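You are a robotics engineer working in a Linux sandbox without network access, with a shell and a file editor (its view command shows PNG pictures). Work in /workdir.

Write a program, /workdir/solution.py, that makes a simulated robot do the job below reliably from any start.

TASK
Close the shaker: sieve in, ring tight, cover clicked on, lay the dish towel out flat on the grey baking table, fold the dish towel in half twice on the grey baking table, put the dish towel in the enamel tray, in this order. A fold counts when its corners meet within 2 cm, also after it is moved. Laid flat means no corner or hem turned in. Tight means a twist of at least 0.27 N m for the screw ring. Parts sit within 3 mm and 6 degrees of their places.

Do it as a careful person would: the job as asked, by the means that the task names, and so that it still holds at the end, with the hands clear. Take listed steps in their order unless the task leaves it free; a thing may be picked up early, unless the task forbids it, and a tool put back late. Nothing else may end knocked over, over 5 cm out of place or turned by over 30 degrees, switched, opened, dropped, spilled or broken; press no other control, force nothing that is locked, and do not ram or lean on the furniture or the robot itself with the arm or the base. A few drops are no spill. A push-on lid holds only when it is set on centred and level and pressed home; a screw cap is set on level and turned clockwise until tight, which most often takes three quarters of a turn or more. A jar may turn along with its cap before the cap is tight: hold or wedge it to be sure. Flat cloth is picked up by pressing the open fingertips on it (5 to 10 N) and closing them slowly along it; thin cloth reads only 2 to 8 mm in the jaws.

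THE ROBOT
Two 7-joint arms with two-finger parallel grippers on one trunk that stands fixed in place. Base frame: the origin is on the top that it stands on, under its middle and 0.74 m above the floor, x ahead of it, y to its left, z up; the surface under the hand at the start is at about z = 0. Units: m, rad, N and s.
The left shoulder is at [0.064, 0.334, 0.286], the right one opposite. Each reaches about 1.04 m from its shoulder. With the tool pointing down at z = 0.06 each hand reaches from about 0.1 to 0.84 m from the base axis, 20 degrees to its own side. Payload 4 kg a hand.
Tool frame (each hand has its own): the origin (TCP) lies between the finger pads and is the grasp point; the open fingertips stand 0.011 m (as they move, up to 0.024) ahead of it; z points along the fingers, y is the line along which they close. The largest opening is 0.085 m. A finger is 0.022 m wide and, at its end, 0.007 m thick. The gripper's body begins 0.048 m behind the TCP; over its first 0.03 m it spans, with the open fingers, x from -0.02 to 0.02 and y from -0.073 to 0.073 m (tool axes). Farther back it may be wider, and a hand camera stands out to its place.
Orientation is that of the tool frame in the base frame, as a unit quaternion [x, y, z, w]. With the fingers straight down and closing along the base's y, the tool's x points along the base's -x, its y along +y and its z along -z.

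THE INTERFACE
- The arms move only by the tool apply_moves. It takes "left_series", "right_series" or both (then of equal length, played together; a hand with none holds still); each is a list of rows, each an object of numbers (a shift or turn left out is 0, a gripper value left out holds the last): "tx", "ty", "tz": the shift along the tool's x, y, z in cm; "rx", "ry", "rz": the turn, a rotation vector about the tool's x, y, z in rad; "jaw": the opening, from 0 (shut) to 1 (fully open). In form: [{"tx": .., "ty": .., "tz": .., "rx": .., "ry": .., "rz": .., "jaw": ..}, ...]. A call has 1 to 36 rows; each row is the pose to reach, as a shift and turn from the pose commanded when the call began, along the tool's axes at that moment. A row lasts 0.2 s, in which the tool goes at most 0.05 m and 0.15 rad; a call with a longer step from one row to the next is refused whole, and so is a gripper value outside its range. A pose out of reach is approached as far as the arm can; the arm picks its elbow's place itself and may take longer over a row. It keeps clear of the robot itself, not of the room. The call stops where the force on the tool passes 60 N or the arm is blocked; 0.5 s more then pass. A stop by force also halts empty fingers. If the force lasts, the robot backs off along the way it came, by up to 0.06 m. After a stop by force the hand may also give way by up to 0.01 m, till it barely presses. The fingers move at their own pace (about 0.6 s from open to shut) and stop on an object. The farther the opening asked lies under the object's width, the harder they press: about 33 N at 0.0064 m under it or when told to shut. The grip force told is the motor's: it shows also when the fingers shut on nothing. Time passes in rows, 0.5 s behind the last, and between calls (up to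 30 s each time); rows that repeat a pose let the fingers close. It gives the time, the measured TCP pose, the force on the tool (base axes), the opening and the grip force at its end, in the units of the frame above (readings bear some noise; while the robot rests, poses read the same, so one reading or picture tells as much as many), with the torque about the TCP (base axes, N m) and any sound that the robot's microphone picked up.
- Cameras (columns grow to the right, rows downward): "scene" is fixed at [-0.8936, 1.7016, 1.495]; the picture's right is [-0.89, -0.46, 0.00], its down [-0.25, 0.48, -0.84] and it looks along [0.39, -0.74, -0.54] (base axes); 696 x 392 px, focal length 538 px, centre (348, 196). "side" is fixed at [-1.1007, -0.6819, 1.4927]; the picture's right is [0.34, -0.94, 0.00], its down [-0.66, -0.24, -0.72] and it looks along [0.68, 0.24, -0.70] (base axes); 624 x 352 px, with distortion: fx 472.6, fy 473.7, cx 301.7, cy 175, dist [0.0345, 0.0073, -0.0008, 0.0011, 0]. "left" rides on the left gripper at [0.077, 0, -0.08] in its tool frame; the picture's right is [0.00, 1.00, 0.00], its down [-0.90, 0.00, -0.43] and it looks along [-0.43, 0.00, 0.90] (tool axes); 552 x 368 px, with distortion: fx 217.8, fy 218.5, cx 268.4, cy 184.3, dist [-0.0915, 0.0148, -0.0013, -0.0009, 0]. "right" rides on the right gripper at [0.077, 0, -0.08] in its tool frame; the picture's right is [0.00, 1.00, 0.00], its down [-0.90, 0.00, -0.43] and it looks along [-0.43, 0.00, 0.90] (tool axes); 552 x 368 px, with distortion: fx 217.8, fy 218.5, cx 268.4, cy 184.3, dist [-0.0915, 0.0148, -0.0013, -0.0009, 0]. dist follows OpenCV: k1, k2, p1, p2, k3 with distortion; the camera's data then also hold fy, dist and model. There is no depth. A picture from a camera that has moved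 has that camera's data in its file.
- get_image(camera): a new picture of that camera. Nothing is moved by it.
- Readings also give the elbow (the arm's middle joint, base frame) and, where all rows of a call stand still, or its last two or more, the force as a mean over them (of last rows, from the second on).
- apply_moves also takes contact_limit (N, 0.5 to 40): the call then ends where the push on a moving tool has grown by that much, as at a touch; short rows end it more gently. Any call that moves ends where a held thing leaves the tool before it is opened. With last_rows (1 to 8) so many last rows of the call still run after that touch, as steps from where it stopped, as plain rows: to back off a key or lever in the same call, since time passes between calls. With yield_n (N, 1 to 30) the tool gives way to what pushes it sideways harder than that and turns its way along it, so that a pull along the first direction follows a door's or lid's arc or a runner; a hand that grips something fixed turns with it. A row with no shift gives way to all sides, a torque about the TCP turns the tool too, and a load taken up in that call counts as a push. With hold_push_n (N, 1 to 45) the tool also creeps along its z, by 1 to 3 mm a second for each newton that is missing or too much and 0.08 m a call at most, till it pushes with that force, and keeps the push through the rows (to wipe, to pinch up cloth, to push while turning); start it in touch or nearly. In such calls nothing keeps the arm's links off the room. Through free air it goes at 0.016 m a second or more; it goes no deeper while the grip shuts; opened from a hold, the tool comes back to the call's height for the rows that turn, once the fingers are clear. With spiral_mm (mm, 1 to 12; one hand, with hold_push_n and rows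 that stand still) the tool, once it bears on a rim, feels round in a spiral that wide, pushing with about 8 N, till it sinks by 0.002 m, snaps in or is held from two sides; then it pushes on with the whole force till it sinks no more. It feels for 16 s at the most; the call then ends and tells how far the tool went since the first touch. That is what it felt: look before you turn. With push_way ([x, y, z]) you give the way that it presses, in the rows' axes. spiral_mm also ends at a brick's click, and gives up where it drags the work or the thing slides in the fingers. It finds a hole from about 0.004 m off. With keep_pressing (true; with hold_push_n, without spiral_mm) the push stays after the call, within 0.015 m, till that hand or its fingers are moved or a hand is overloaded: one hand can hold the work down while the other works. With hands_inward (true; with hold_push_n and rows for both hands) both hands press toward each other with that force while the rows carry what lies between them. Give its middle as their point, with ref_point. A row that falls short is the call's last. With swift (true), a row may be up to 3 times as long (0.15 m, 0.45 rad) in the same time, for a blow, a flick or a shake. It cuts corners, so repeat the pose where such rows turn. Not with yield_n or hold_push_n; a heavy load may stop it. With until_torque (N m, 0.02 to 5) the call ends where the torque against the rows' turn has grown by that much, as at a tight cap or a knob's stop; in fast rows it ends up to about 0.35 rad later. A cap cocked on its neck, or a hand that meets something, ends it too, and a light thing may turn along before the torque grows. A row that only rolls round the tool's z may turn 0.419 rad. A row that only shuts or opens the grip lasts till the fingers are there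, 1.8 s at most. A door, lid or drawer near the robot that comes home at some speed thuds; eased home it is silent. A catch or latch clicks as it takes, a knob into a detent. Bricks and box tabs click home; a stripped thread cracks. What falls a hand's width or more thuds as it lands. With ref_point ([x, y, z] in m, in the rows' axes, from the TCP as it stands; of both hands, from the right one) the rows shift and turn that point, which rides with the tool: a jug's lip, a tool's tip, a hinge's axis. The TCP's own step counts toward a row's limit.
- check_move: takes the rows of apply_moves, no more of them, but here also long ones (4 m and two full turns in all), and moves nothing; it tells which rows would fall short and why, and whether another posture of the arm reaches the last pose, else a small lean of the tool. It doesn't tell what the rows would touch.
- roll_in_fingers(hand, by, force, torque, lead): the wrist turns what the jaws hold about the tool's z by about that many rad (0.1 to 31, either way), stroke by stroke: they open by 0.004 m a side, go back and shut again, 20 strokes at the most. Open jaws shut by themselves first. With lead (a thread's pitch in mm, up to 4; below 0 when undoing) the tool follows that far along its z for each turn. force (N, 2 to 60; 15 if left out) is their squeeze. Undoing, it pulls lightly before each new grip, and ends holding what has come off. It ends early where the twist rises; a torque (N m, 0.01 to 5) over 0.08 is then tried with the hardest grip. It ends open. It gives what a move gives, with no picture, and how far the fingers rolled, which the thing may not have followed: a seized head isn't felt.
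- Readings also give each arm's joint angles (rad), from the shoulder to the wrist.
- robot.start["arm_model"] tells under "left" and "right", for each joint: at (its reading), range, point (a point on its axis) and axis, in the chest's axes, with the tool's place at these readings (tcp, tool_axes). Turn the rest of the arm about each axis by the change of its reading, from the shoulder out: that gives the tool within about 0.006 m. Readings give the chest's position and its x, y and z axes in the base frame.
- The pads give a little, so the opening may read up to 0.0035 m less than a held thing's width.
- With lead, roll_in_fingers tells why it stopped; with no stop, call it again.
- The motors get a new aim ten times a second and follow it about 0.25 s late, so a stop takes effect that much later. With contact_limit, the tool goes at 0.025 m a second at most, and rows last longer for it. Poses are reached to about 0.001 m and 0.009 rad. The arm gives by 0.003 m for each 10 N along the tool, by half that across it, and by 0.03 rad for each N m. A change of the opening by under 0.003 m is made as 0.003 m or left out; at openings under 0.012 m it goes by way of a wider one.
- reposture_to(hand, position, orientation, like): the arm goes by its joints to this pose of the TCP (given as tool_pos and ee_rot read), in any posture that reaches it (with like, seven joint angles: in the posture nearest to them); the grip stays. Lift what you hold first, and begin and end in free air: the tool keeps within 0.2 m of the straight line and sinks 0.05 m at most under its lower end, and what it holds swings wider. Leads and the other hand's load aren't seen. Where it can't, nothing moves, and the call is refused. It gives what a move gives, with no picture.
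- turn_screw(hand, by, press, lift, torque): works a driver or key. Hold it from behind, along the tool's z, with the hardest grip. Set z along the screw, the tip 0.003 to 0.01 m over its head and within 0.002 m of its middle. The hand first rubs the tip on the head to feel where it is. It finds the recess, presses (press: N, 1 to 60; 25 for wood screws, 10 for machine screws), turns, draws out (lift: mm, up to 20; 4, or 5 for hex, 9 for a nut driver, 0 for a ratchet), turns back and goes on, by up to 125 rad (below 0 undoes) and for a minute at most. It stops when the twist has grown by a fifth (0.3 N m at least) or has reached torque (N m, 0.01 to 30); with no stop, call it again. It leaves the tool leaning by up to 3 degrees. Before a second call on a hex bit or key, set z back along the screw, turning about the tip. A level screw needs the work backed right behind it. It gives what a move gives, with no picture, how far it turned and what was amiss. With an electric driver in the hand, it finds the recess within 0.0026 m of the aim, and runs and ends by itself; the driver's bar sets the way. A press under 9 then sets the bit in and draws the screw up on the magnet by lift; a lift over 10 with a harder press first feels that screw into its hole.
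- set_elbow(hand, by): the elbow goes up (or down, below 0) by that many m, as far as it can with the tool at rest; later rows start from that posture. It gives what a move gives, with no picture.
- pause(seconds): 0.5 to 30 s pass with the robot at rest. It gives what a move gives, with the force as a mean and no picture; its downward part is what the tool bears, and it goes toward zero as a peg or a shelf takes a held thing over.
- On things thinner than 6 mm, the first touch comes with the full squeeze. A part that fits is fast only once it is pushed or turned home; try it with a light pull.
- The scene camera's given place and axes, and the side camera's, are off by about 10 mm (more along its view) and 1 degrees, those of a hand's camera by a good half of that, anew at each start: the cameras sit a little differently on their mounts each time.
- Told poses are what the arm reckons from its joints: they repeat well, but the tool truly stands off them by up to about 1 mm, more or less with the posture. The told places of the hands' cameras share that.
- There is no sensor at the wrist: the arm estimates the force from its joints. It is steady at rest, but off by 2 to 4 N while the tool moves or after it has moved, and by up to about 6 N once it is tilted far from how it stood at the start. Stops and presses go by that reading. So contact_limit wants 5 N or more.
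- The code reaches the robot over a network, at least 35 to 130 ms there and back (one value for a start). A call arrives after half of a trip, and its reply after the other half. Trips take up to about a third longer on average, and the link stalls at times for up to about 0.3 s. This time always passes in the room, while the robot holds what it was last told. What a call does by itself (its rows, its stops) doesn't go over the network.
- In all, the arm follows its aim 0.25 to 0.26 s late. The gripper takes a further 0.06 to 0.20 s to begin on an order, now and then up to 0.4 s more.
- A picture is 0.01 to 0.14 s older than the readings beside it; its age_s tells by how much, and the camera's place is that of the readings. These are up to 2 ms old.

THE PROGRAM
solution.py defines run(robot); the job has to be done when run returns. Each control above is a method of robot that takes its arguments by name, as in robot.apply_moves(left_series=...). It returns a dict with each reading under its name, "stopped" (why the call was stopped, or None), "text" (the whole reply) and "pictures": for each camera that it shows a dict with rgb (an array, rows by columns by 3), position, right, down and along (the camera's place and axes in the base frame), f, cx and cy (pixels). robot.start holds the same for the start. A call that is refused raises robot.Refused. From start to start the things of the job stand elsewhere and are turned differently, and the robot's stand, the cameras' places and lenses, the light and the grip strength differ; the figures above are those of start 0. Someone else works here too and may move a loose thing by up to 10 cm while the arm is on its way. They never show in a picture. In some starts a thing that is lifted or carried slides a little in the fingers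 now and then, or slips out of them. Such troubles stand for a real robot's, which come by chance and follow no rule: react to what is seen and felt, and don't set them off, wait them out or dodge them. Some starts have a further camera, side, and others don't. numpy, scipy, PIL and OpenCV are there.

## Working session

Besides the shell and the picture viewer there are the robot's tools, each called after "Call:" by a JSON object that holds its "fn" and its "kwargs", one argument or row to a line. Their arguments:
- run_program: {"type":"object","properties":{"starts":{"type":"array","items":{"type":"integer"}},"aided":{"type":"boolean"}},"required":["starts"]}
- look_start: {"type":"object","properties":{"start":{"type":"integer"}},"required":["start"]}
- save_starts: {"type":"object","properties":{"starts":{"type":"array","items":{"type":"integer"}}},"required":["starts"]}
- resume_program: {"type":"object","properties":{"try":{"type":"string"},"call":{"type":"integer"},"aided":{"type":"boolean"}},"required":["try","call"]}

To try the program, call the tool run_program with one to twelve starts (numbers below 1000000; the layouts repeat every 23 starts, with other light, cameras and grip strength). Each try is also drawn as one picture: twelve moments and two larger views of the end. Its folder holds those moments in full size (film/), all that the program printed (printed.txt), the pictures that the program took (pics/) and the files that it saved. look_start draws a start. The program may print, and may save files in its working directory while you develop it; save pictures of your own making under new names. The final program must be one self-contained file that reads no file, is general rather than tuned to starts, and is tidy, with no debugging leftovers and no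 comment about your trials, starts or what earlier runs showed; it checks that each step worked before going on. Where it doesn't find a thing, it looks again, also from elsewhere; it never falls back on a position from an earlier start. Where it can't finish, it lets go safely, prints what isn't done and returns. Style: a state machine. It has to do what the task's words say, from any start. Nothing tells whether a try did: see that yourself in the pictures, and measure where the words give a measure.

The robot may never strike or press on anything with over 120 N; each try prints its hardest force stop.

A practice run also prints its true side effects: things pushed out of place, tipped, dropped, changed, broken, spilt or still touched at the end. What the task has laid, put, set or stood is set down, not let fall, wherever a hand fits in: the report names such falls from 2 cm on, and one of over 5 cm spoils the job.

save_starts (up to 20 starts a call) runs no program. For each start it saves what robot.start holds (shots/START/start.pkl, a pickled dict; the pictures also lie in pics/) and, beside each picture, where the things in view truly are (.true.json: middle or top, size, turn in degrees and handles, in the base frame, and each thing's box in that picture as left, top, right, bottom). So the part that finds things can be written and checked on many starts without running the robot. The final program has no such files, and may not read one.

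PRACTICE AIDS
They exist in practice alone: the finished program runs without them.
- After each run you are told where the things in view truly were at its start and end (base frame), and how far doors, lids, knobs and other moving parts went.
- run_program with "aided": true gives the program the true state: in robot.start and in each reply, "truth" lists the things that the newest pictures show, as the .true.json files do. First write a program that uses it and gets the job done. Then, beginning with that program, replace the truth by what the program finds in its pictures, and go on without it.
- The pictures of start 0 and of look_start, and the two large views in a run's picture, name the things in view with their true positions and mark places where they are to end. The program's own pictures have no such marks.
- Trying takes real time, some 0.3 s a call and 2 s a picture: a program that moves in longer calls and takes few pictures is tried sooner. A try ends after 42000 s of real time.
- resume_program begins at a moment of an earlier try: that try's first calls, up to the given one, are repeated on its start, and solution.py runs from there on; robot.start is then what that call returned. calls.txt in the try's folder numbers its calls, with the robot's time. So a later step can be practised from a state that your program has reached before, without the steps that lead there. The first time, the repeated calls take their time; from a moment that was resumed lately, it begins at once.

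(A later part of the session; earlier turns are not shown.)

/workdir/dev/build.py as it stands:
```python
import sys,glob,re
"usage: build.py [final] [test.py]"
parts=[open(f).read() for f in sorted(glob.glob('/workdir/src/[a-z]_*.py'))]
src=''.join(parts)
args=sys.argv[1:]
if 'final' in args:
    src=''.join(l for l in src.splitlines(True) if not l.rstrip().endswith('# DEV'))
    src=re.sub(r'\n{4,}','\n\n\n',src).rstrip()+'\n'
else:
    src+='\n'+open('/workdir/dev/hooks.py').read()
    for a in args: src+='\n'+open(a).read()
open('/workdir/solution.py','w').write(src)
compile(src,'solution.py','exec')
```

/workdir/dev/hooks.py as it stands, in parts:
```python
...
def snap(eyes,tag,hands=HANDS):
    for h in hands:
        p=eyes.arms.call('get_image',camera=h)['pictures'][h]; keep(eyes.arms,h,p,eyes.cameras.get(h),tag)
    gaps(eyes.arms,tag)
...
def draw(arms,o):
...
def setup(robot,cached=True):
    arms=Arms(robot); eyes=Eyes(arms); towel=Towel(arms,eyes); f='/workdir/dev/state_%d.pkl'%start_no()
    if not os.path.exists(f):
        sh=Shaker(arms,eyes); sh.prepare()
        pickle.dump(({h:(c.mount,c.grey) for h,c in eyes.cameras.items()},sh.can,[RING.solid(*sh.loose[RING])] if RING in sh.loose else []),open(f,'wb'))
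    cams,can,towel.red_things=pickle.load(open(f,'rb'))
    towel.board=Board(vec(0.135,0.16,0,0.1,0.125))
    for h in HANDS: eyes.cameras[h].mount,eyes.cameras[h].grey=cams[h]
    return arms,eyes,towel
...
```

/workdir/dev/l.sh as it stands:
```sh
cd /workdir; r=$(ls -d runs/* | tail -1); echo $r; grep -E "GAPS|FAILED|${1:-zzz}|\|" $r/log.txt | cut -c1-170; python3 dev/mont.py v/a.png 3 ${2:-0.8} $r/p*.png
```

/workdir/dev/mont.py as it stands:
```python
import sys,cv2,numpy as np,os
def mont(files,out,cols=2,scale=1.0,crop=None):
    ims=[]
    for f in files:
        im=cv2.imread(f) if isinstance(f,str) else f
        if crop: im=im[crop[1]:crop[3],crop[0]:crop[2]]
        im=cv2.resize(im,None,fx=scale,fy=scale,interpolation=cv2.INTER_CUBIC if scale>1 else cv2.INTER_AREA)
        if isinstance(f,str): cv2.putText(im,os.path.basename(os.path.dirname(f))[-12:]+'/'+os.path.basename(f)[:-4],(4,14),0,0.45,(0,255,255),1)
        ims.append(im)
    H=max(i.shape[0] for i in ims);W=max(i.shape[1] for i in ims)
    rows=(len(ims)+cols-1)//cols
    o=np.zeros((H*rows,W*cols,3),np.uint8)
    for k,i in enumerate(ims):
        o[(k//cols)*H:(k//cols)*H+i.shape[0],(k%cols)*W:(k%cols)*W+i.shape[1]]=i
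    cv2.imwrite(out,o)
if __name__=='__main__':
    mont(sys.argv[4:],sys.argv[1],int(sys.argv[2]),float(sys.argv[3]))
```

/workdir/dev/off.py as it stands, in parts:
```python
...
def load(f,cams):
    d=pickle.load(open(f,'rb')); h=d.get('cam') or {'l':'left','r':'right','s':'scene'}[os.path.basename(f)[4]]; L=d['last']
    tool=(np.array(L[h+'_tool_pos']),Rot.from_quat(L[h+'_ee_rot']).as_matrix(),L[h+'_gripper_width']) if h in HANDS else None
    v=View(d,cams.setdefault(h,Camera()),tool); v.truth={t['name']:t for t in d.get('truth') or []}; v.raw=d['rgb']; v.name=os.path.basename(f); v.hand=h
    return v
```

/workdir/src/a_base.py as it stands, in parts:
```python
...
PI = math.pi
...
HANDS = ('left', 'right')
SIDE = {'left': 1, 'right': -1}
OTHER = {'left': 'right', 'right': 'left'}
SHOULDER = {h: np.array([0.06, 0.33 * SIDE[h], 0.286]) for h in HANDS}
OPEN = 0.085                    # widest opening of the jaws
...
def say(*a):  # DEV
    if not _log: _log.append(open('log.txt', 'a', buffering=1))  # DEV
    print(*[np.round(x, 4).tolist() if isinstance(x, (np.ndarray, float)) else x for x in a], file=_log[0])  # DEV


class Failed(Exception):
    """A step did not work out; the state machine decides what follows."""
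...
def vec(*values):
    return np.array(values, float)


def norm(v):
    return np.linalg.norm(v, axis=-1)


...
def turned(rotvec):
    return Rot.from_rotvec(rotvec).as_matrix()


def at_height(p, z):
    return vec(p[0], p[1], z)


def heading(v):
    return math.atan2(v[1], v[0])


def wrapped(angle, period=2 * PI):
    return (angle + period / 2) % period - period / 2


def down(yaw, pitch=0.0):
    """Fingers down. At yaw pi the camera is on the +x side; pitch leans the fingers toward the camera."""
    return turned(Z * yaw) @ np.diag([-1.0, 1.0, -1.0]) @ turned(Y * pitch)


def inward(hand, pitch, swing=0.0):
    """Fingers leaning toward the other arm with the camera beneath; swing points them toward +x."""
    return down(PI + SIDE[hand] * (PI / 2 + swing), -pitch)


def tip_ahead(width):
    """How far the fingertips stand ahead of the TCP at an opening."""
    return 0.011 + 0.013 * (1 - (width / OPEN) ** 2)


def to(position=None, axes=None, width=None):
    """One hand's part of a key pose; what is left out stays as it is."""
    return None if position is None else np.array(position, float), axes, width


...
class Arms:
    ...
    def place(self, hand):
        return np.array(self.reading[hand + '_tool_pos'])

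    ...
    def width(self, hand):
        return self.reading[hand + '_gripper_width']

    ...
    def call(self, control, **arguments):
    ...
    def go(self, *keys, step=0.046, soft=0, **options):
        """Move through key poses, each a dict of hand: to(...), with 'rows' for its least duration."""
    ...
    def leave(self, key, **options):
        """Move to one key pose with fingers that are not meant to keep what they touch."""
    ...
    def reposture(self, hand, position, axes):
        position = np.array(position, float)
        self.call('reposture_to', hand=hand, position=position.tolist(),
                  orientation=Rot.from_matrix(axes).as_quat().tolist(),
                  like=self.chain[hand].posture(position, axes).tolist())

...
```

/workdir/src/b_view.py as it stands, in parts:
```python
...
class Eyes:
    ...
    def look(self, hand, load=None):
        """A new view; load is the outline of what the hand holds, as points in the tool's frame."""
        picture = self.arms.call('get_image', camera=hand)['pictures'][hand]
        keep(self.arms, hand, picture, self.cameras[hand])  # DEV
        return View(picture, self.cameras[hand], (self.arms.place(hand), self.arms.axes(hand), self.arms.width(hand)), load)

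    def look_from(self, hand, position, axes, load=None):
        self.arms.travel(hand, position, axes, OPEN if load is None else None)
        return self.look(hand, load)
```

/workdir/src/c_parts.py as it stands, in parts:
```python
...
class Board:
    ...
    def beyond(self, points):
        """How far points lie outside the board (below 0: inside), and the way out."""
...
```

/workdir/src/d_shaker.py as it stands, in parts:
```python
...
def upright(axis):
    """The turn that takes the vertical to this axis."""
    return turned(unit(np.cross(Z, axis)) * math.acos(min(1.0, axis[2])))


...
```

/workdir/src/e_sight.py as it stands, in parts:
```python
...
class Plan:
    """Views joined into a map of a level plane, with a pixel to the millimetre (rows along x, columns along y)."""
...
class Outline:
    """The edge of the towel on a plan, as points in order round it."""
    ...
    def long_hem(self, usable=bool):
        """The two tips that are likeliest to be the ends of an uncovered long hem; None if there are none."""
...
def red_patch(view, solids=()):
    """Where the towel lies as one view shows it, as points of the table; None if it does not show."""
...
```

```bash
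sh /workdir/dev/l.sh pause 0.8; cd /workdir; tail -32 runs/009_start0/calls.txt | tr '\n' ';'
```

```text
runs/046_start0
GAPS a (627 -261 1) (637 233 1) (301 244 1) (291 -233 13) 01:494 32:477 03:337 12:336 02:601 13:580 1.0
5 pause t=106.2(11)
GAPS p (627 -261 1) (637 233 1) (301 244 1) (286 -250 5) 01:494 32:494 03:341 12:336 02:601 13:597 1.0
GAPS f (627 -261 1) (637 233 1) (301 244 1) (286 -246 8) 01:494 32:490 03:341 12:336 02:601 13:593 1.0
10 pause t=113.4(26)
GAPS p (627 -261 1) (637 232 1) (300 244 1) (287 -252 9) 01:493 32:496 03:340 12:337 02:601 13:597 1.0
GAPS f (628 -261 1) (637 232 1) (300 244 1) (286 -249 7) 01:493 32:493 03:342 12:337 02:602 13:595 1.0
15 pause t=126.8(46)
GAPS p (628 -261 1) (637 232 1) (299 243 1) (286 -254 7) 01:493 32:497 03:342 12:338 02:601 13:599 1.0
GAPS f (628 -261 1) (637 232 1) (299 243 1) (286 -250 7) 01:493 32:493 03:342 12:338 02:601 13:596 1.0
38 70.9 s get_image;39 74.3 s apply_moves;40 74.4 s get_image;41 76.5 s apply_moves;42 76.6 s get_image;43 77.5 s apply_moves;44 79.1 s apply_moves;45 79.2 s get_image;46 80.3 s apply_moves;47 80.4 s get_image;48 85.9 s apply_moves;49 86.0 s get_image;50 87.2 s apply_moves;51 87.3 s get_image;52 90.5 s apply_moves;53 90.5 s get_image;54 90.6 s get_image;55 90.7 s get_image;56 90.7 s get_image;57 92.5 s apply_moves;58 95.4 s apply_moves;59 95.5 s get_image;60 95.5 s get_image;61 96.7 s apply_moves;62 96.7 s get_image;63 96.8 s get_image;64 97.8 s apply_moves;65 97.8 s get_image;66 97.9 s get_image;67 99.9 s apply_moves;68 99.9 s get_image;69 100.0 s get_image;
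```

View /workdir/v/a.png

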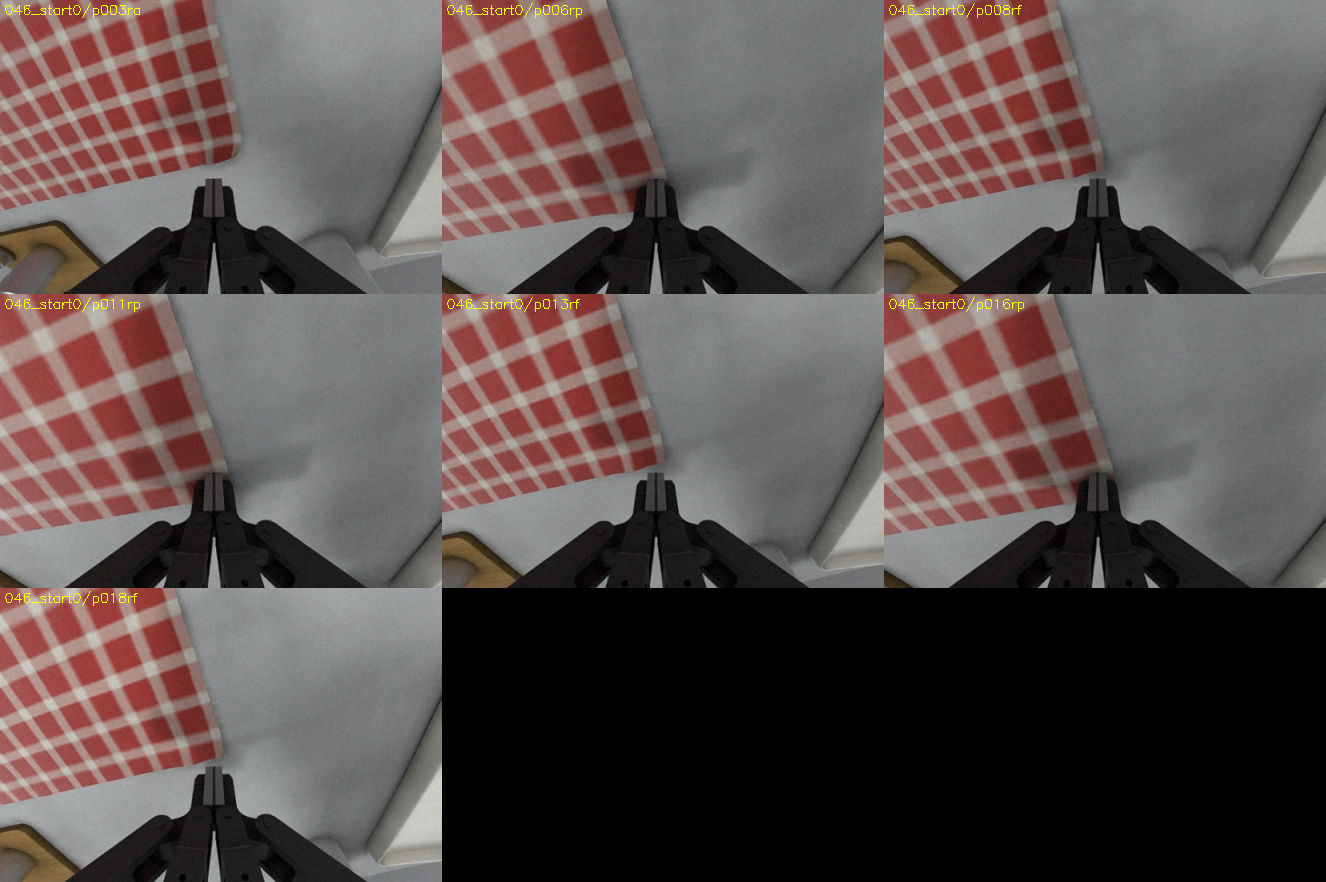

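```bash
cd /workdir; python3 - <<'E'
import json,glob,numpy as np
for s in range(23):
    f=glob.glob('shots/%d/pics/*scene.true.json'%s)
    if not f: continue
    T=json.load(open(f[0]))['things']; t=[x for x in T if x['name']=='dish towel'][0]; tr=[x for x in T if x['name']=='enamel tray'][0]
    c=np.array(t['centre']); o=np.array(t['own_corners'])
    print(s,(c[:2]*1000).astype(int).tolist(),' '.join('%d@%d,z%d'%(1000*np.hypot(*(p-c)[:2]),np.degrees(np.arctan2(*(p-c)[1::-1])),1000*p[2]) for p in o),'| tray',(np.array(tr['centre'][:2])*1000).astype(int).tolist(),tr['yaw'])
E
ls runs/035_start3 runs/035_start6 | tr '\n' ' '; python3 dev/mont.py v/a.png 4 0.75 $(ls runs/035_start3/p*.png | head -8) $(ls runs/035_start6/p*.png | head -8)
```

```text
0 [241, -214] 124@-38,z1 39@-166,z1 128@-169,z3 102@-17,z43 | tray [156, -574] -103.0
1 [198, -257] 124@-54,z1 35@145,z1 136@154,z1 89@-31,z48 | tray [174, -555] -91.0
2 [242, -225] 114@-47,z1 34@154,z1 161@160,z1 99@-35,z38 | tray [171, -570] -112.0
3 [156, -186] 127@-56,z1 35@151,z1 134@159,z3 95@-36,z26 | tray [129, -594] -90.0
4 [194, -237] 130@-55,z1 37@169,z1 115@165,z13 97@-49,z41 | tray [133, -550] -100.0
runs/035_start3: calls.txt film film.png log.txt p005r.pkl p005r.png p011l.pkl p011lhang.png p013l.pkl p013lshaken.png p015l.pkl p015l.png p015map.png p018l.pkl p018lshut.png p023r.pkl p023rhang.png p025r.pkl p025rshaken.png p027map.png p027r.pkl p027r.png p030r.pkl p030rshut.png p035l.pkl p035lhang.png p037l.pkl p037lshaken.png p039l.pkl p039l.png p039map.png p042l.pkl p042lshut.png p045l.pkl p045ltaut.png pics printed.txt solution.py  runs/035_start6: calls.txt film film.png log.txt p005r.pkl p005r.png p011l.pkl p011lhang.png p013l.pkl p013lshaken.png p015l.pkl p015l.png p015map.png pics printed.txt solution.py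 Traceback (most recent call last):
  File "<stdin>", line 5, in <module>
IndexError: list index out of range
```

View /workdir/v/a.png

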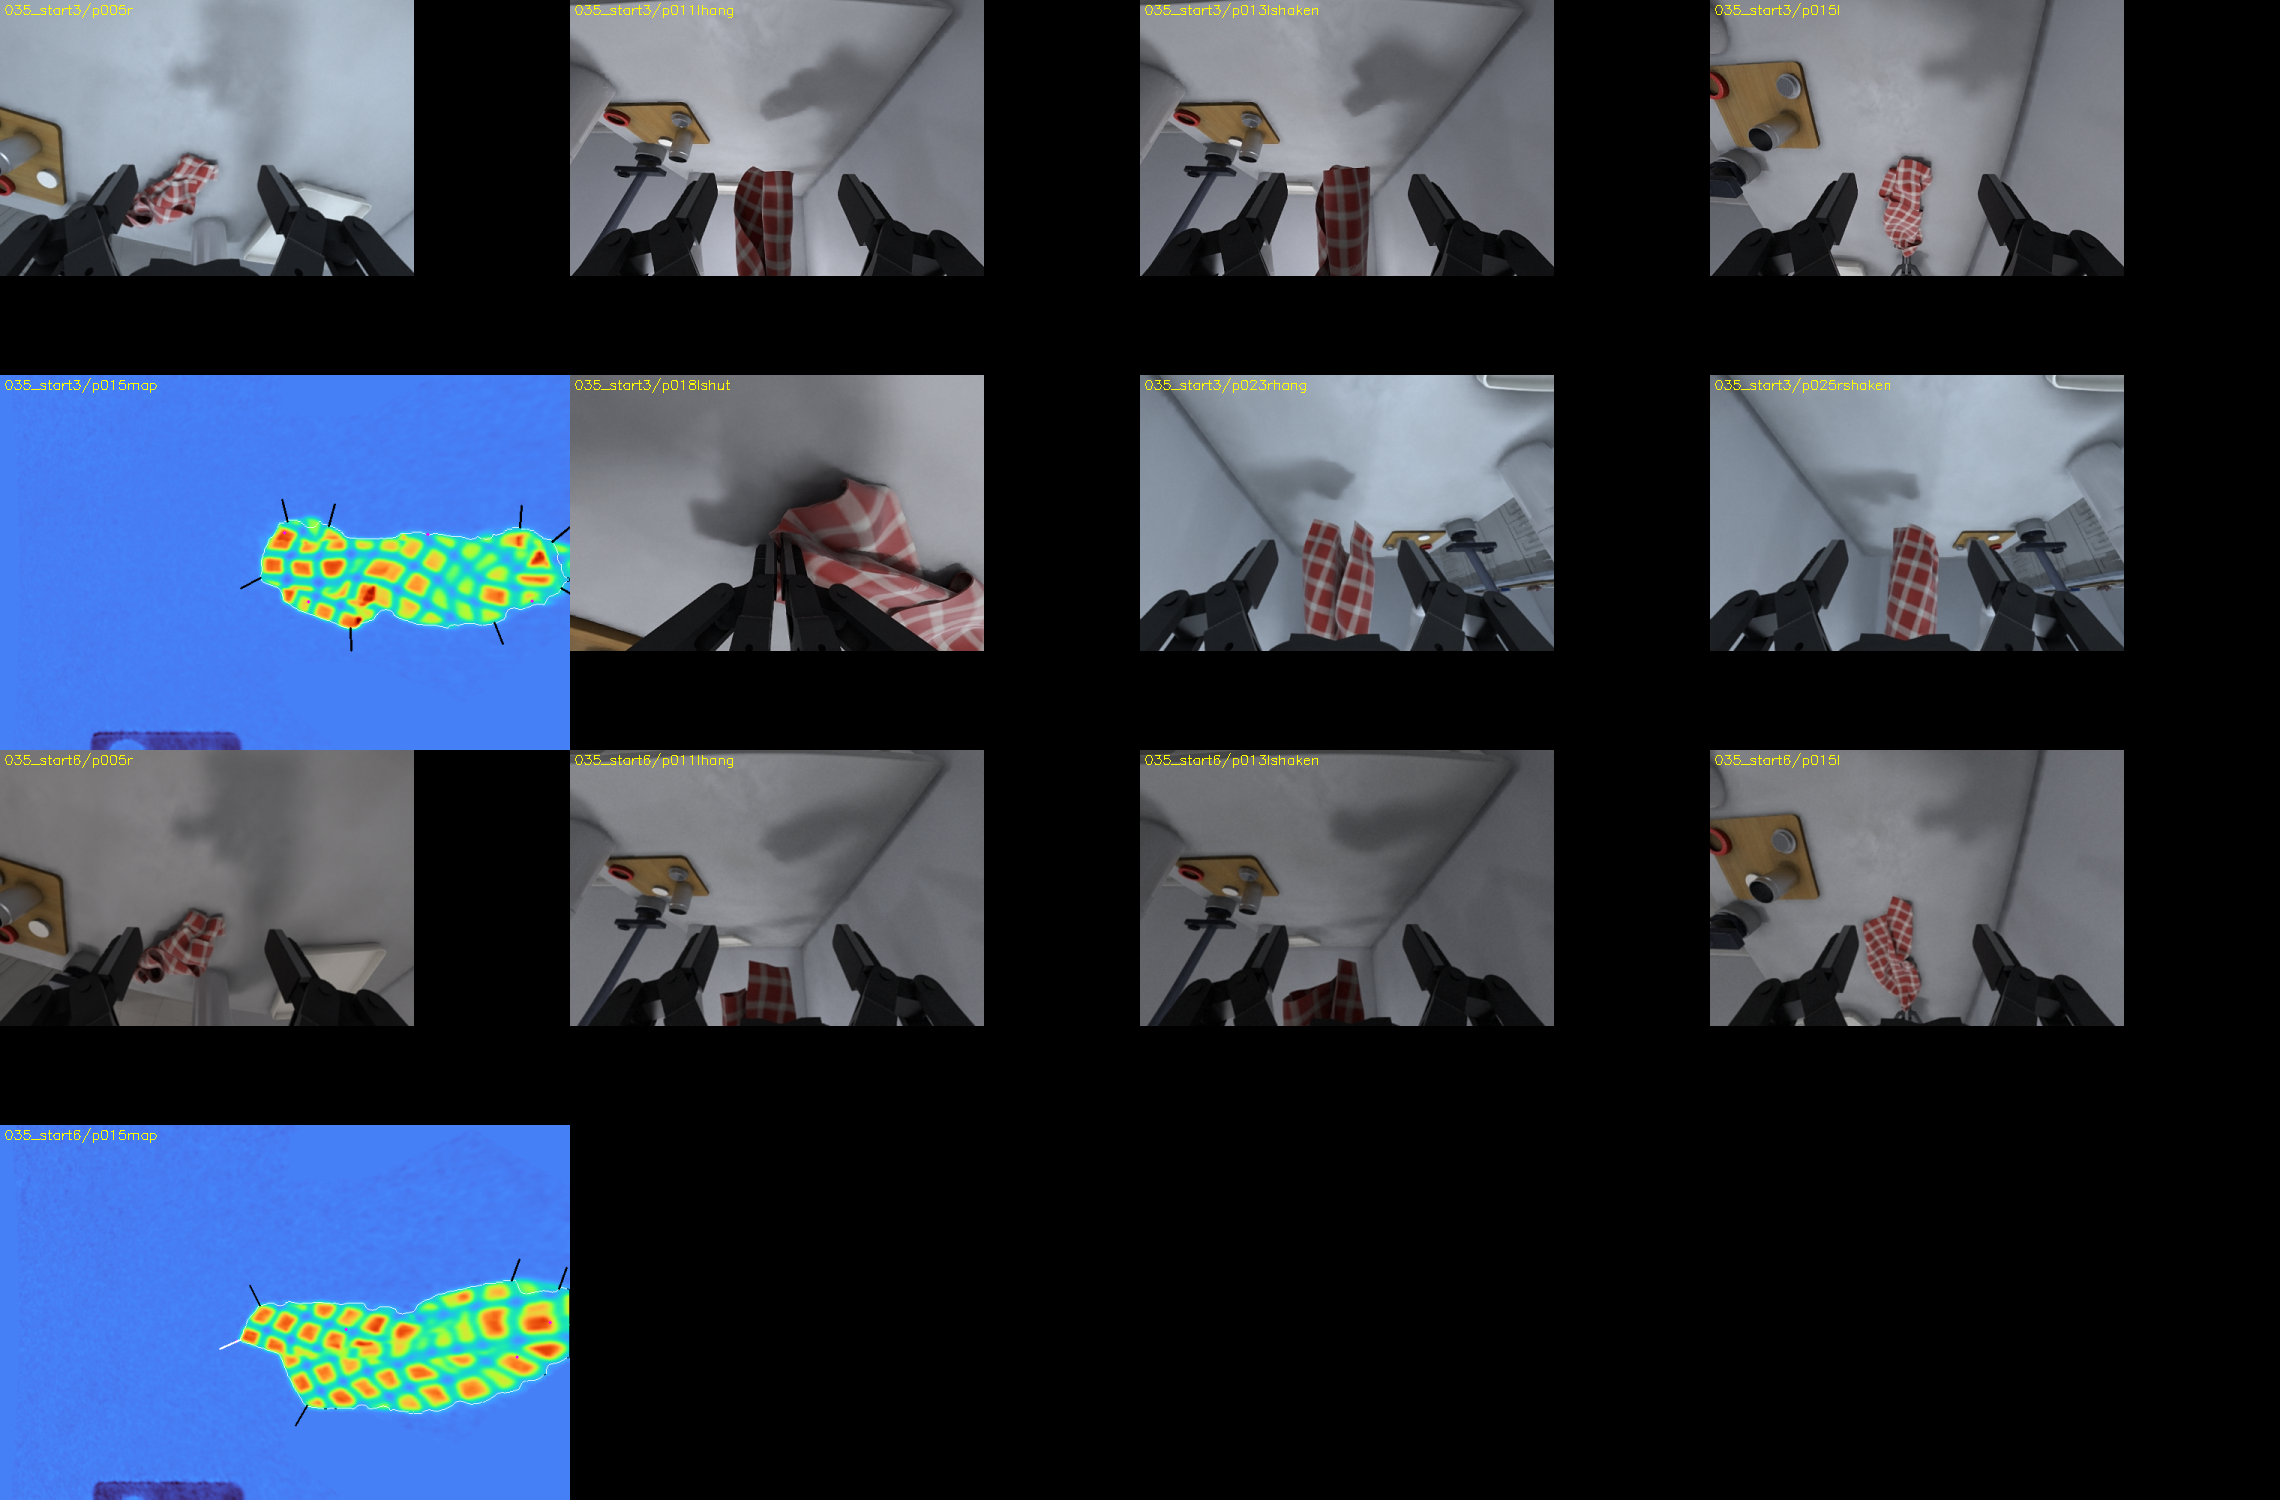

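```bash
cd /workdir; python3 - <<'E'
import json,glob,numpy as np
for s in range(23):
    T=sum((json.load(open(f))['things'] for f in glob.glob('shots/%d/pics/*.true.json'%s)),[])
    if not T: continue
    t=[x for x in T if x['name']=='dish towel'][0]; tr=[x for x in T if x['name']=='enamel tray']
    c=np.array(t['centre']); o=np.array(t['own_corners'])
    print(s,(c[:2]*1000).astype(int).tolist(),' '.join('%d@%d,z%d'%(1000*np.hypot(*(p-c)[:2]),np.degrees(np.arctan2(*(p-c)[1::-1])),1000*p[2]) for p in o),'| c0',(o[0,:2]*1000).astype(int).tolist(),'r%.2f'%np.hypot(*(o[0,:2]-(0.06,-0.33))),'tray',*([(np.array(tr[0]['centre'][:2])*1000).astype(int).tolist(),tr[0]['yaw']+90] if tr else []))
E
grep -E "GAPS|lift|tail" runs/035_start3/log.txt runs/035_start6/log.txt | cut -c18-170
```

```text
0 [241, -214] 124@-38,z1 39@-166,z1 128@-169,z3 102@-17,z43 | c0 [339, -291] r0.28 tray [156, -574] -13.0
1 [198, -257] 124@-54,z1 35@145,z1 136@154,z1 89@-31,z48 | c0 [270, -358] r0.21 tray [174, -555] -1.0
2 [242, -225] 114@-47,z1 34@154,z1 161@160,z1 99@-35,z38 | c0 [319, -310] r0.26 tray [171, -570] -22.0
3 [156, -186] 127@-56,z1 35@151,z1 134@159,z3 95@-36,z26 | c0 [227, -292] r0.17 tray [129, -594] 0.0
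4 [194, -237] 130@-55,z1 37@169,z1 115@165,z13 97@-49,z41 | c0 [267, -345] r0.21 tray [133, -550] -10.0
5 [148, -190] 129@-49,z1 33@168,z1 144@168,z1 103@-25,z43 | c0 [232, -289] r0.18 tray
6 [157, -206] 121@-58,z1 38@164,z1 140@166,z2 101@-42,z44 | c0 [221, -309] r0.16 tray [133, -656] 20.0
7 [235, -193] 120@-49,z1 39@174,z1 139@175,z1 98@-18,z34 | c0 [314, -284] r0.26 tray [185, -639] -7.0
8 [173, -230] 131@-52,z1 26@-173,z1 145@168,z27 89@-44,z55 | c0 [254, -334] r0.19 tray
9 [192, -187] 119@-33,z1 40@172,z1 139@180,z1 73@-29,z39 | c0 [292, -253] r0.24 tray [172, -652] 19.0
10 [215, -180] 118@-60,z1 38@160,z1 145@161,z1 109@-35,z36 | c0 [274, -283] r0.22 tray
11 [235, -176] 124@-56,z1 37@156,z1 129@163,z1 87@-42,z33 | c0 [303, -280] r0.25 tray [138, -600] -21.0
12 [217, -214] 134@-52,z1 35@-173,z1 118@-178,z10 84@-18,z32 | c0 [298, -321] r0.24 tray
13 [210, -258] 120@-43,z1 29@164,z1 137@169,z1 92@-41,z28 | c0 [297, -342] r0.24 tray [177, -620] 11.0
14 [195, -155] 128@-56,z1 36@172,z1 116@169,z4 83@-42,z52 | c0 [267, -262] r0.22 tray
15 [218, -209] 132@-50,z1 37@164,z1 120@169,z1 66@-37,z39 | c0 [302, -312] r0.24 tray [149, -600] -8.0
16 [158, -199] 138@-59,z1 36@176,z1 146@168,z1 102@-28,z44 | c0 [228, -318] r0.17 tray [158, -660] 22.0
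17 [151, -221] 123@-32,z1 38@-156,z1 140@-173,z1 105@-17,z48 | c0 [255, -288] r0.20 tray
18 [236, -250] 118@-44,z1 31@157,z1 127@175,z1 103@-22,z32 | c0 [321, -333] r0.26 tray [133, -560] -1.0
19 [122, -193] 119@-54,z1 36@147,z1 131@163,z1 86@-51,z35 | c0 [192, -290] r0.14 tray
20 [230, -211] 119@-31,z1 38@-163,z1 157@-171,z1 104@-7,z50 | c0 [331, -274] r0.28 tray [138, -641] 5.0
21 [180, -188] 127@-38,z1 33@-173,z1 172@177,z8 100@-25,z32 | c0 [280, -267] r0.23 tray [182, -640] 27.0
22 [222, -136] 132@-57,z1 42@-163,z1 127@-179,z11 90@-11,z47 | c0 [293, -248] r0.25 tray
og.txt:lift right [0.2627, -0.2309, 0.0] {'centre': [0.156, -0.186, 0.025], 'own_corners': [[0.227, -0.292, 0.001], [0.125, -0.169, 0.001], [0.03, -0.14,
og.txt:GAPS hang (449 206 573) (491 233 165) (419 162 126) (514 245 402) 01:411 32:303 03:187 12:108 02:450 13:238 0.08
og.txt:GAPS shaken (447 204 571) (509 271 165) (462 177 129) (515 266 408) 01:416 32:297 03:187 12:111 02:443 13:243 0.08
og.txt:GAPS survey (428 -329 16) (519 0 1) (427 -32 1) (517 -191 2) 01:341 32:182 03:164 12:97 02:297 13:191 0.27
og.txt:tail [0.46, 0.032, 0.0] 2.0687 length 0.4017
og.txt:GAPS shut (428 -330 16) (523 7 1) (423 -21 1) (515 -191 2) 01:350 32:193 03:164 12:103 02:309 13:198 0.26
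og.txt:GAPS hang (443 -285 134) (505 -143 487) (426 -189 431) (521 -275 125) 01:385 32:331 03:79 12:107 02:312 13:385 0.1
og.txt:GAPS shaken (473 -256 125) (511 -128 494) (419 -215 431) (507 -213 116) 01:392 32:327 03:55 12:141 02:313 13:387 0.09
og.txt:GAPS survey (484 -105 6) (413 296 1) (393 217 1) (548 -93 2) 01:407 32:346 03:65 12:81 02:334 13:411 0.32
og.txt:tail [0.47, -0.097, 0.0] 2.1063 length 0.4659
og.txt:GAPS shut (485 -89 3) (413 296 1) (392 217 1) (553 -104 4) 01:391 32:359 03:69 12:81 02:319 13:423 0.32
og.txt:GAPS hang (480 201 559) (472 235 159) (479 238 68) (559 211 341) 01:401 32:285 03:232 12:91 02:492 13:203 0.09
og.txt:GAPS shaken (472 206 558) (433 208 160) (473 195 64) (507 218 333) 01:399 32:272 03:228 12:104 02:494 13:188 0.09
og.txt:GAPS survey (469 -330 1) (439 8 1) (514 159 11) (550 -105 5) 01:339 32:266 03:239 12:168 02:491 13:158 0.32
og.txt:tail [0.517, 0.155, 0.0] 1.7725 length 0.527
og.txt:GAPS shut (469 -330 1) (441 8 1) (508 147 15) (560 -111 4) 01:339 32:263 03:237 12:154 02:478 13:168 0.32
og.txt:GAPS taut (635 -291 363) (596 111 163) (588 288 378) (657 -66 292) 01:450 32:370 03:236 12:278 02:581 13:227 0.16
og.txt:lift right [0.2586, -0.2254, 0.0] {'centre': [0.157, -0.206, 0.027], 'own_corners': [[0.221, -0.309, 0.001], [0.12, -0.196, 0.001], [0.02, -0.173,
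og.txt:GAPS hang (446 208 551) (414 176 286) (431 279 242) (468 186 603) 01:268 32:374 03:60 12:113 02:317 13:321 0.08
og.txt:GAPS shaken (447 202 550) (433 211 277) (465 319 244) (467 186 603) 01:273 32:382 03:58 12:117 02:328 13:328 0.08
og.txt:GAPS survey (420 -310 2) (457 -82 1) (441 64 3) (466 -354 33) 01:230 32:419 03:70 12:146 02:374 13:274 0.3
og.txt:tail [0.444, 0.059, 0.0] 1.6588 length 0.4298
```

```bash
cd /workdir; cp src/f_towel.py dev/f_towel_v1.py; cat > src/f_towel.py <<'E'


# ---------------------------------------------------------------- handling the towel

def touching(point, axes, width, clearance):
    """Where the TCP stands when the lowest corners of the pads are just over a point of the table."""
    return at_height(point, clearance) - axes[:, 2] * tip_ahead(width) + axes[:, 0] * np.clip(0.11 * axes[2, 0], -0.011, 0.011)


def holding(point, axes, width=None):
    """The pose in which the shut fingertips are at a point."""
    return to(point - axes[:, 2] * tip_ahead(0), axes, width)


def leaning(way, angle):
    """The turn that leans a hand's wrist toward a level direction."""
    return turned(np.cross(Z, way) * angle)


def reach_lean(hand, point):
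    """How far the wrist has to lean away from its shoulder for the fingers to reach a point of the table."""
    distance = norm((point - SHOULDER[hand])[:2])
    return math.asin(np.clip((np.clip(distance, 0.275, 0.7) - distance) / 0.31, -0.6, 0.6))


def pinch_axes(hand, point, way, turn=0.0):
    """A hand's axes for a pinch that closes along `way` as nearly as reach allows and can then make that turn."""
    bearing, lean = heading(point - SHOULDER[hand]), reach_lean(hand, point)
    if abs(lean) > 0.03:
        return down(bearing + PI, -lean)
    easy = bearing + PI - turn / 2
    return down(easy + wrapped(heading(way) + PI / 2 - easy, PI))


class Towel:
    """What all work on the towel shares: looking at it, pinching it up and letting it go."""

    MIDDLE = vec(0.48, 0, 0)    # of the free part of the table in front of both arms
    SURVEY = {h: to((0.49, 0.18 * SIDE[h], 0.28), inward(h, 0), OPEN) for h in HANDS}
    ASIDE = {h: to((0.47, 0.45 * SIDE[h], 0.25), inward(h, 0.6), OPEN) for h in HANDS}

    def __init__(self, arms, eyes):
        self.arms, self.eyes = arms, eyes
        self.red_things = []    # outlines of what must not be taken for the towel

    def take_posture(self):
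        for hand in HANDS:
            self.arms.reposture(hand, *self.SURVEY[hand][:2])

    def outline(self, *hands, centre=MIDDLE, reach=(0.25, 0.38)):
        outline = Outline(Plan([self.eyes.look(h) for h in hands], centre, reach, self.red_things))
        draw(self.arms, outline)  # DEV
        return outline

    def survey(self):
        """Look down on the working area with both cameras."""
        self.arms.leave(self.SURVEY)
        return self.outline(*HANDS)

    def find(self):
        """Points of the towel, wherever it lies."""
        stations = [('right', (0.36, -0.22, 0.24), down(1.1 * PI)), *[(h, *self.SURVEY[h][:2]) for h in HANDS],
                    ('right', (0.42, -0.6, 0.28), down(0.8 * PI, 0.1)), ('left', (0.38, 0.3, 0.28), down(PI))]
        for hand, position, axes in stations:
            points = red_patch(self.eyes.look_from(hand, vec(*position), axes), self.red_things)
            if points is not None:
                return points
        raise Failed('the towel was not found')

    def clear(self, tip):
        """Whether the fingers have room round a tip."""
        return self.board.beyond(tip.place)[0] > 0.03

    def check_hold(self, *hands):
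        for hand in hands:
            if self.arms.width(hand) < 0.0006:
                raise Failed(f'the {hand} hand does not hold the towel')

    def pinch(self, spots, width, push=7, clearance=0.004, before=()):
        """Pinch the cloth up from the table; spots gives a point and the hand's axes for each hand."""
        arms = self.arms
        goals = {h: touching(point, axes, width, clearance) for h, (point, axes) in spots.items()}
        arms.go(*before, {h: to(goals[h] + Z * 0.06, spots[h][1], width) for h in spots}, {h: to(goals[h]) for h in spots})
        rows = [{}] * 2 + [{'jaw': float(w / OPEN)} for w in np.arange(width - 0.01, 0.012, -0.01)] + [{'jaw': 0}]
        arms.call('apply_moves', **{h + '_series': rows for h in spots}, hold_push_n=push)
        snap(self.eyes, 'shut', list(spots))  # DEV
        self.check_hold(*spots)


class Spreading(Towel):
    """Untangles the towel and lays it out flat, with its long sides across in front of the robot."""

    NEAR = 0.29                 # where the near hem is laid

    def pinch_tips(self, tips, turns):
        spots = {h: tip.place - tip.out * 0.009 for h, tip in tips.items()}
        self.pinch({h: (spots[h], pinch_axes(h, spots[h], tip.out, turns[h])) for h, tip in tips.items()}, 0.038)

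    def take_tip(self):
        """Grip the towel by the tip that sticks out farthest; tells with which hand."""
        points = self.find()
        centre = np.median(points, axis=0)
        hand = 'left' if centre[1] > 0.05 else 'right'
        end = points[np.argmax(norm(points - centre) - 2 * np.maximum(0.2 - points[:, 0], 0))]
        axes = pinch_axes(hand, end, end - centre, SIDE[hand] * PI / 2)
        self.arms.leave({hand: to(touching(end, axes, 0, 0.13), axes, OPEN), OTHER[hand]: self.ASIDE[OTHER[hand]]})
        outline = self.outline(hand, centre=end, reach=(0.2, 0.2))
        tips = [tip for tip in outline.tips() if norm(tip.place - end) < 0.07 and self.clear(tip)]
        if not tips:
            raise Failed('the towel shows no tip')
        tip = max(tips, key=lambda tip: norm(tip.place - centre) - 0.02 * tip.angle)
        say('first', hand, end, tip.place, tip.out, tip.angle)  # DEV
        self.pinch_tips({hand: tip}, {hand: SIDE[hand] * PI / 2})
        return hand

    def drag(self, hand):
        """Let the towel hang from one hand and draw it out across the table; gives its outline."""
        arms, other = self.arms, OTHER[hand]

        def pose(y, z, pitch):
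            return {hand: to((0.47, SIDE[hand] * y, z), inward(hand, pitch), 0)}

        arms.leave({other: self.ASIDE[other]})
        arms.go({hand: to(at_height(arms.place(hand), 0.15))}, pose(0.1, 0.5, 1.1), pose(-0.17, 0.6, 1.35), soft=3)
        snap(self.eyes, 'hang', [other])  # DEV
        arms.go(pose(-0.1, 0.48, 1.3), pose(0.16, 0.21, 0.9), {**pose(0.37, 0.04, 0.6), other: self.SURVEY[other]}, soft=3)
        self.check_hold(hand)
        return self.outline(other)

    def untangle(self):
        """Hand over hand until two opposite corners are held, then lay the towel out by them."""
        arms, hand = self.arms, self.take_tip()
        for last in (False,) * 4 + (True,):
            tips, other = self.drag(hand).tips(), OTHER[hand]
            if not tips:
                raise Failed("the towel's tail is not in view")
            tail = max(tips, key=lambda tip: norm(tip.place - arms.place(hand)))
            length = norm((tail.place - arms.place(hand))[:2])
            say('tail', tail.place, tail.angle, 'length', length)  # DEV
            self.pinch_tips({other: tail}, {other: SIDE[other] * PI / 2})
            if last or length > 0.54:
                return self.lay_out({h: inward(h, 0, -PI / 4) for h in HANDS})
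            arms.go({hand: to(width=0.04), 'rows': 2})
            arms.leave({hand: to(arms.place(hand) + vec(0, 0.04 * SIDE[hand], 0.06))})
            hand = other

    def spread(self, ends, centre):
        """Lift the towel by the ends of a long hem and lay it out anew."""
        tips = dict(zip(HANDS, sorted(ends, key=lambda end: -end.place[1])))
        turns_over = np.cross(tips['left'].place - tips['right'].place, centre - tips['right'].place)[2] > 0
        outs = {h: vec(1, -SIDE[h], 0) * (1 if turns_over else -1) for h in HANDS}
        turns = {h: wrapped(heading(outs[h]) - heading(tips[h].out)) for h in HANDS}
        say('spread', turns_over, turns)  # DEV
        self.pinch_tips(tips, turns)
        self.lay_out({h: down(heading(-self.arms.axes(h)[:, 0]) + turns[h]) for h in HANDS})

    def lay_out(self, upright):
        """Let the towel hang taut between the hands and lay it down toward the robot."""
        arms, near = self.arms, self.NEAR
        half = norm((arms.place('left') - arms.place('right'))[:2]) / 2 - 0.01

        def both(x, z, lean, aside=0.0, width=0):
            return {h: holding(vec(x, SIDE[h] * (half + aside), z), leaning(-X, lean) @ upright[h], width) for h in HANDS}

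        arms.go({h: to(at_height(arms.place(h), 0.1)) for h in HANDS}, both(0.55, 0.28, 0.3), both(0.6, 0.37, 0.5), soft=3)
        self.check_hold(*HANDS)
        arms.go(both(0.6, 0.37, 0.5, 0.295 - half), step=0.003, contact_limit=6)
        half = (arms.place('left') - arms.place('right'))[1] / 2 - 0.004
        snap(self.eyes, 'taut', ['left'])  # DEV
        arms.go(both(near + 0.365, 0.35, 0.5), both(near + 0.275, 0.28, 0.45), both(near + 0.185, 0.19, 0.3),
                both(near + 0.02, 0.025, -0.08, -0.002), both(near, 0.008, -0.15, -0.004), soft=3)
        self.check_hold(*HANDS)
        snap(self.eyes, 'laid')  # DEV
        arms.go({**both(near, 0.01, -0.15, -0.004, 0.04), 'rows': 2})
        arms.leave(both(near - 0.005, 0.07, -0.15, 0.005, None))
E
cat > dev/t.py <<'E'
def run(robot):
    arms,eyes,towel=setup(robot)
    try:
        eyes.look_from('right',vec(0.17,-0.63,0.26),down(0.8*PI))
        towel.take_posture()
        towel.untangle()
        for _ in range(2):
            o=towel.survey(); ends=o.long_hem(towel.clear)
            if not ends: break
            towel.spread(ends,o.centre)
        else: towel.survey()
    except Failed as e: say('FAILED',e)
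E
sed -i 's/towel=Towel(arms,eyes)/towel=Spreading(arms,eyes)/' dev/hooks.py; python3 dev/build.py dev/t.py; cat dev/sum.sh
```

```text
#!/bin/bash
for d in /workdir/runs/$1_*; do echo == $(basename $d); grep -vE "^[0-9]+ (apply|get_i|repos|pic)|^calib|^search|^can|as much as was asked" $d/log.txt | awk '!(/^GAPS/ && $2==p){print} {p=(/^GAPS/)?$2:""}' | grep -vE "${2:-NOTHING}" | cut -c1-150; done
```

Call:
{"fn": "run_program", "kwargs": {
  "starts": [3,6],
  "aided": true
}}

```text
start 3: the program ran to its end; ended at 55 s after 21 calls; force stops 0; side effects: dish towel is still touched; picture: runs/047_start3/film.png
truly, at the start (base frame, m): sieve top middle [0.226, 0.212, 0.022], turned 130.0 degrees; screw ring middle [0.041, 0.22, 0.02], turned -144.0 degrees; dust cover middle [0.112, 0.088, 0.019], turned 70.0 degrees; dish towel middle [0.156, -0.186, 0.025], its own corners [[0.227, -0.292, 0.001], [0.125, -0.169, 0.001], [0.03, -0.14, 0.003], [0.232, -0.243, 0.026]], 15% lying open; grey baking table top [0.33, -0.23, 0.0], turned 90.0 degrees; towel tray top [0.129, -0.594, 0.004], turned -90.0 degrees; enamel tray middle [0.129, -0.594, 0.014], turned -90.0 degrees
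truly, at the end (base frame, m): sieve top middle [0.226, 0.212, 0.022], turned 130.0 degrees; screw ring middle [0.041, 0.22, 0.02], turned -144.0 degrees; dust cover middle [0.112, 0.088, 0.019], turned 70.0 degrees; dish towel middle [0.463, -0.123, 0.009], its own corners [[0.473, -0.342, 0.041], [0.436, 0.092, 0.011], [0.483, 0.116, 0.001], [0.531, -0.149, 0.013]], 31% lying open; grey baking table top [0.33, -0.23, 0.0], turned 90.0 degrees; towel tray top [0.129, -0.594, 0.004], turned -90.0 degrees; shaker can middle [0.195, 0.125, 0.055], turned -90.0 degrees; small drying board middle [0.135, 0.16, 0.006], turned -90.0 degrees; enamel tray middle [0.129, -0.594, 0.014], turned -90.0 degrees

start 6: the program ran to its end; ended at 55 s after 19 calls; force stops 0; side effects: dish towel is still touched; picture: runs/047_start6/film.png
truly, at the start (base frame, m): sieve top middle [0.216, 0.207, 0.022], turned -63.0 degrees; screw ring middle [0.049, 0.214, 0.02], turned 28.0 degrees; dust cover middle [0.107, 0.112, 0.019], turned 44.0 degrees; dish towel middle [0.157, -0.206, 0.027], its own corners [[0.221, -0.309, 0.001], [0.12, -0.196, 0.001], [0.02, -0.173, 0.002], [0.231, -0.275, 0.044]], 15% lying open; grey baking table top [0.33, -0.23, 0.0], turned 90.0 degrees; towel tray top [0.133, -0.656, 0.004], turned -70.0 degrees; enamel tray middle [0.133, -0.656, 0.014], turned -70.0 degrees; shaker can middle [0.195, 0.125, 0.055], turned -90.0 degrees
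truly, at the end (base frame, m): sieve top middle [0.216, 0.207, 0.022], turned -63.0 degrees; screw ring middle [0.049, 0.214, 0.02], turned 28.0 degrees; dust cover middle [0.107, 0.112, 0.019], turned 44.0 degrees; dish towel middle [0.456, -0.109, 0.007], its own corners [[0.426, -0.374, 0.001], [0.555, 0.081, 0.001], [0.418, 0.153, 0.001], [0.483, -0.136, 0.004]], 45% lying open; grey baking table top [0.33, -0.23, 0.0], turned 90.0 degrees; towel tray top [0.133, -0.656, 0.004], turned -70.0 degrees; shaker can middle [0.195, 0.125, 0.055], turned -90.0 degrees; small drying board middle [0.135, 0.16, 0.006], turned -90.0 degrees; pink mailer right outer wall middle [0.315, -0.355, -0.356], turned to -0.0 degrees (shut 90.0, open 0.0); pink mailer back wall middle [0.418, -0.21, -0.356], turned to -0.0 degrees (shut 90.0, open 0.0); pink mailer right inner wall middle [0.315, -0.434, -0.356], turned to 0.0 degrees (shut 90.0, open 0.0); cake mix box middle [0.4, -0.6, -0.332], turned -87.0 degrees; enamel tray middle [0.133, -0.656, 0.014], turned -70.0 degrees
truly, parts that move: pink mailer right front ear turns from 90 (shut) to 0 (open) degrees: -0 at the start, -0 to -0 on the way, -0 at the end; pink mailer front wall turns from 90 (shut) to 0 (open) degrees: 0 at the start, 0 to 0 on the way, 0 at the end; pink mailer right outer wall turns from 90 (shut) to 0 (open) degrees: -0 at the start, -0 to -0 on the way, -0 at the end; pink mailer right inner wall turns from 90 (shut) to 0 (open) degrees: 0 at the start, 0 to 0 on the way, 0 at the end; pink mailer back wall turns from 90 (shut) to 0 (open) degrees: -0 at the start, -0 to -0 on the way, -0 at the end; pink mailer left front ear turns from 90 (shut) to 0 (open) degrees: -0 at the start, -0 to -0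 on the way, -0 at the end; pink mailer left outer wall turns from 90 (shut) to 0 (open) degrees: 0 at the start, 0 to 0 on the way, 0 at the end
```

```bash
cd /workdir; cat > dev/g.sh <<'E'
cd /workdir; for r in runs/$1_*; do echo $r; grep -E "GAPS|FAILED|first|tail|hem|spread|\||${2:-zzz}" $r/log.txt | grep -v "${3:-zzz}" | cut -c1-150; done; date
E
sh dev/g.sh 047
```

```text
runs/047_start3
GAPS survey (227 -292 1) (125 -169 1) (30 -140 3) (232 -243 26) 01:159 32:227 03:55 12:99 02:248 13:132 0.15
first right [0.2763, -0.2427, 0.0] [0.2673, -0.2767, 0.0] [0.8201, -0.5722, -0.0] 2.0968
GAPS shut (230 -280 19) (130 -171 1) (42 -146 3) (244 -260 18) 01:149 32:232 03:24 12:91 02:231 13:145 0.15
GAPS hang (475 188 617) (427 275 136) (494 195 24) (521 232 340) 01:491 32:319 03:284 12:153 02:593 13:228 0.07
GAPS survey (472 -342 41) (431 77 25) (478 104 1) (530 -153 12) 01:421 32:262 03:199 12:59 02:447 13:250 0.31
tail [0.476, 0.103, 0.0] 2.0584 length 0.4729
GAPS shut (473 -342 41) (436 92 11) (483 116 1) (531 -149 13) 01:436 32:269 03:203 12:53 02:459 13:259 0.31
FAILED the left hand does not hold the towel
runs/047_start6
GAPS survey (221 -309 1) (120 -196 1) (20 -173 2) (231 -275 44) 01:151 32:238 03:55 12:102 02:242 13:142 0.15
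first right [0.2692, -0.2656, 0.0] [0.2692, -0.2816, 0.0] [0.9131, -0.4078, -0.0] 1.7516
GAPS shut (237 -318 7) (122 -198 1) (31 -178 5) (231 -290 3) 01:166 32:229 03:28 12:93 02:249 13:142 0.15
GAPS hang (418 170 542) (529 259 110) (427 201 43) (483 260 368) 01:454 32:335 03:206 12:135 02:500 13:262 0.08
GAPS survey (426 -374 1) (555 81 1) (418 153 1) (483 -136 4) 01:472 32:296 03:244 12:154 02:527 13:228 0.45
tail [0.386, 0.144, 0.0] 1.8034 length 0.5201
    | left hand out of reach, approached as far as the arm can: row 19 (row 19: joint 6, 7 at its end (1 is at the shoulder); short by 0.009 m and 0.1
FAILED a pose was out of reach
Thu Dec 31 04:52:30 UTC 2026
```

```bash
cd /workdir; python3 dev/mont.py v/a.png 5 0.7 $(for s in 3 6; do ls runs/047_start$s/p*.png; done); grep -E "repos|apply" runs/047_start3/log.txt | cut -c1-130
```

```text
2 apply t=4.8(10) r [0.1689, -0.6304, 0.26] F[0.3, -0.7, 1.2] w0.0853 g0
4 repos t=18.2(24) l [0.49, 0.1801, 0.2802] F[0.6, -1.7, -2.3] w0.0853 g0
5 repos t=26.5(18) r [0.4898, -0.18, 0.2798] F[-0.2, -2.0, 1.1] w0.0853 g0
7 apply t=30.3(6) r [0.3604, -0.2195, 0.24] F[0.3, 0.0, 0.8] w0.0853 g0
9 apply t=32.7(4) l [0.4694, 0.4496, 0.2492] F[-0.2, -2.8, -3.2] w0.0853 g0 r [0.268, -0.2454, 0.1554] F[-0.5, -0.8, 1.0] w0.0853 
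11 apply t=34.2(5) r [0.2543, -0.2739, 0.0276] F[-0.2, -0.9, 2.2] w0.0374 g0
12 apply t=36.6(19) r [0.2532, -0.2733, 0.0276] F[-0.3, -1.2, 9.4] w0.0025 g44
14 apply t=37.4(7) l [0.4702, 0.4502, 0.2494] F[0.0, -2.8, -3.2] w0.0853 g0
15 apply t=43.4(70) r [0.4754, 0.1685, 0.5967] F[-0.5, -1.1, 1.3] w0.0022 g44
17 apply t=48.1(68) l [0.4912, 0.179, 0.2801] F[-2.4, -0.1, -2.8] w0.0853 g0 r [0.472, -0.3699, 0.0399] F[0.6, -0.1, 1.6] w0.0022 
19 apply t=52.3(66) l [0.4735, 0.0934, 0.0269] F[1.2, -1.7, 2.2] w0.0374 g0
20 apply t=54.5(33) l [0.4745, 0.0912, 0.0276] F[0.4, -2.4, 6.1] w0.0000 g35
```

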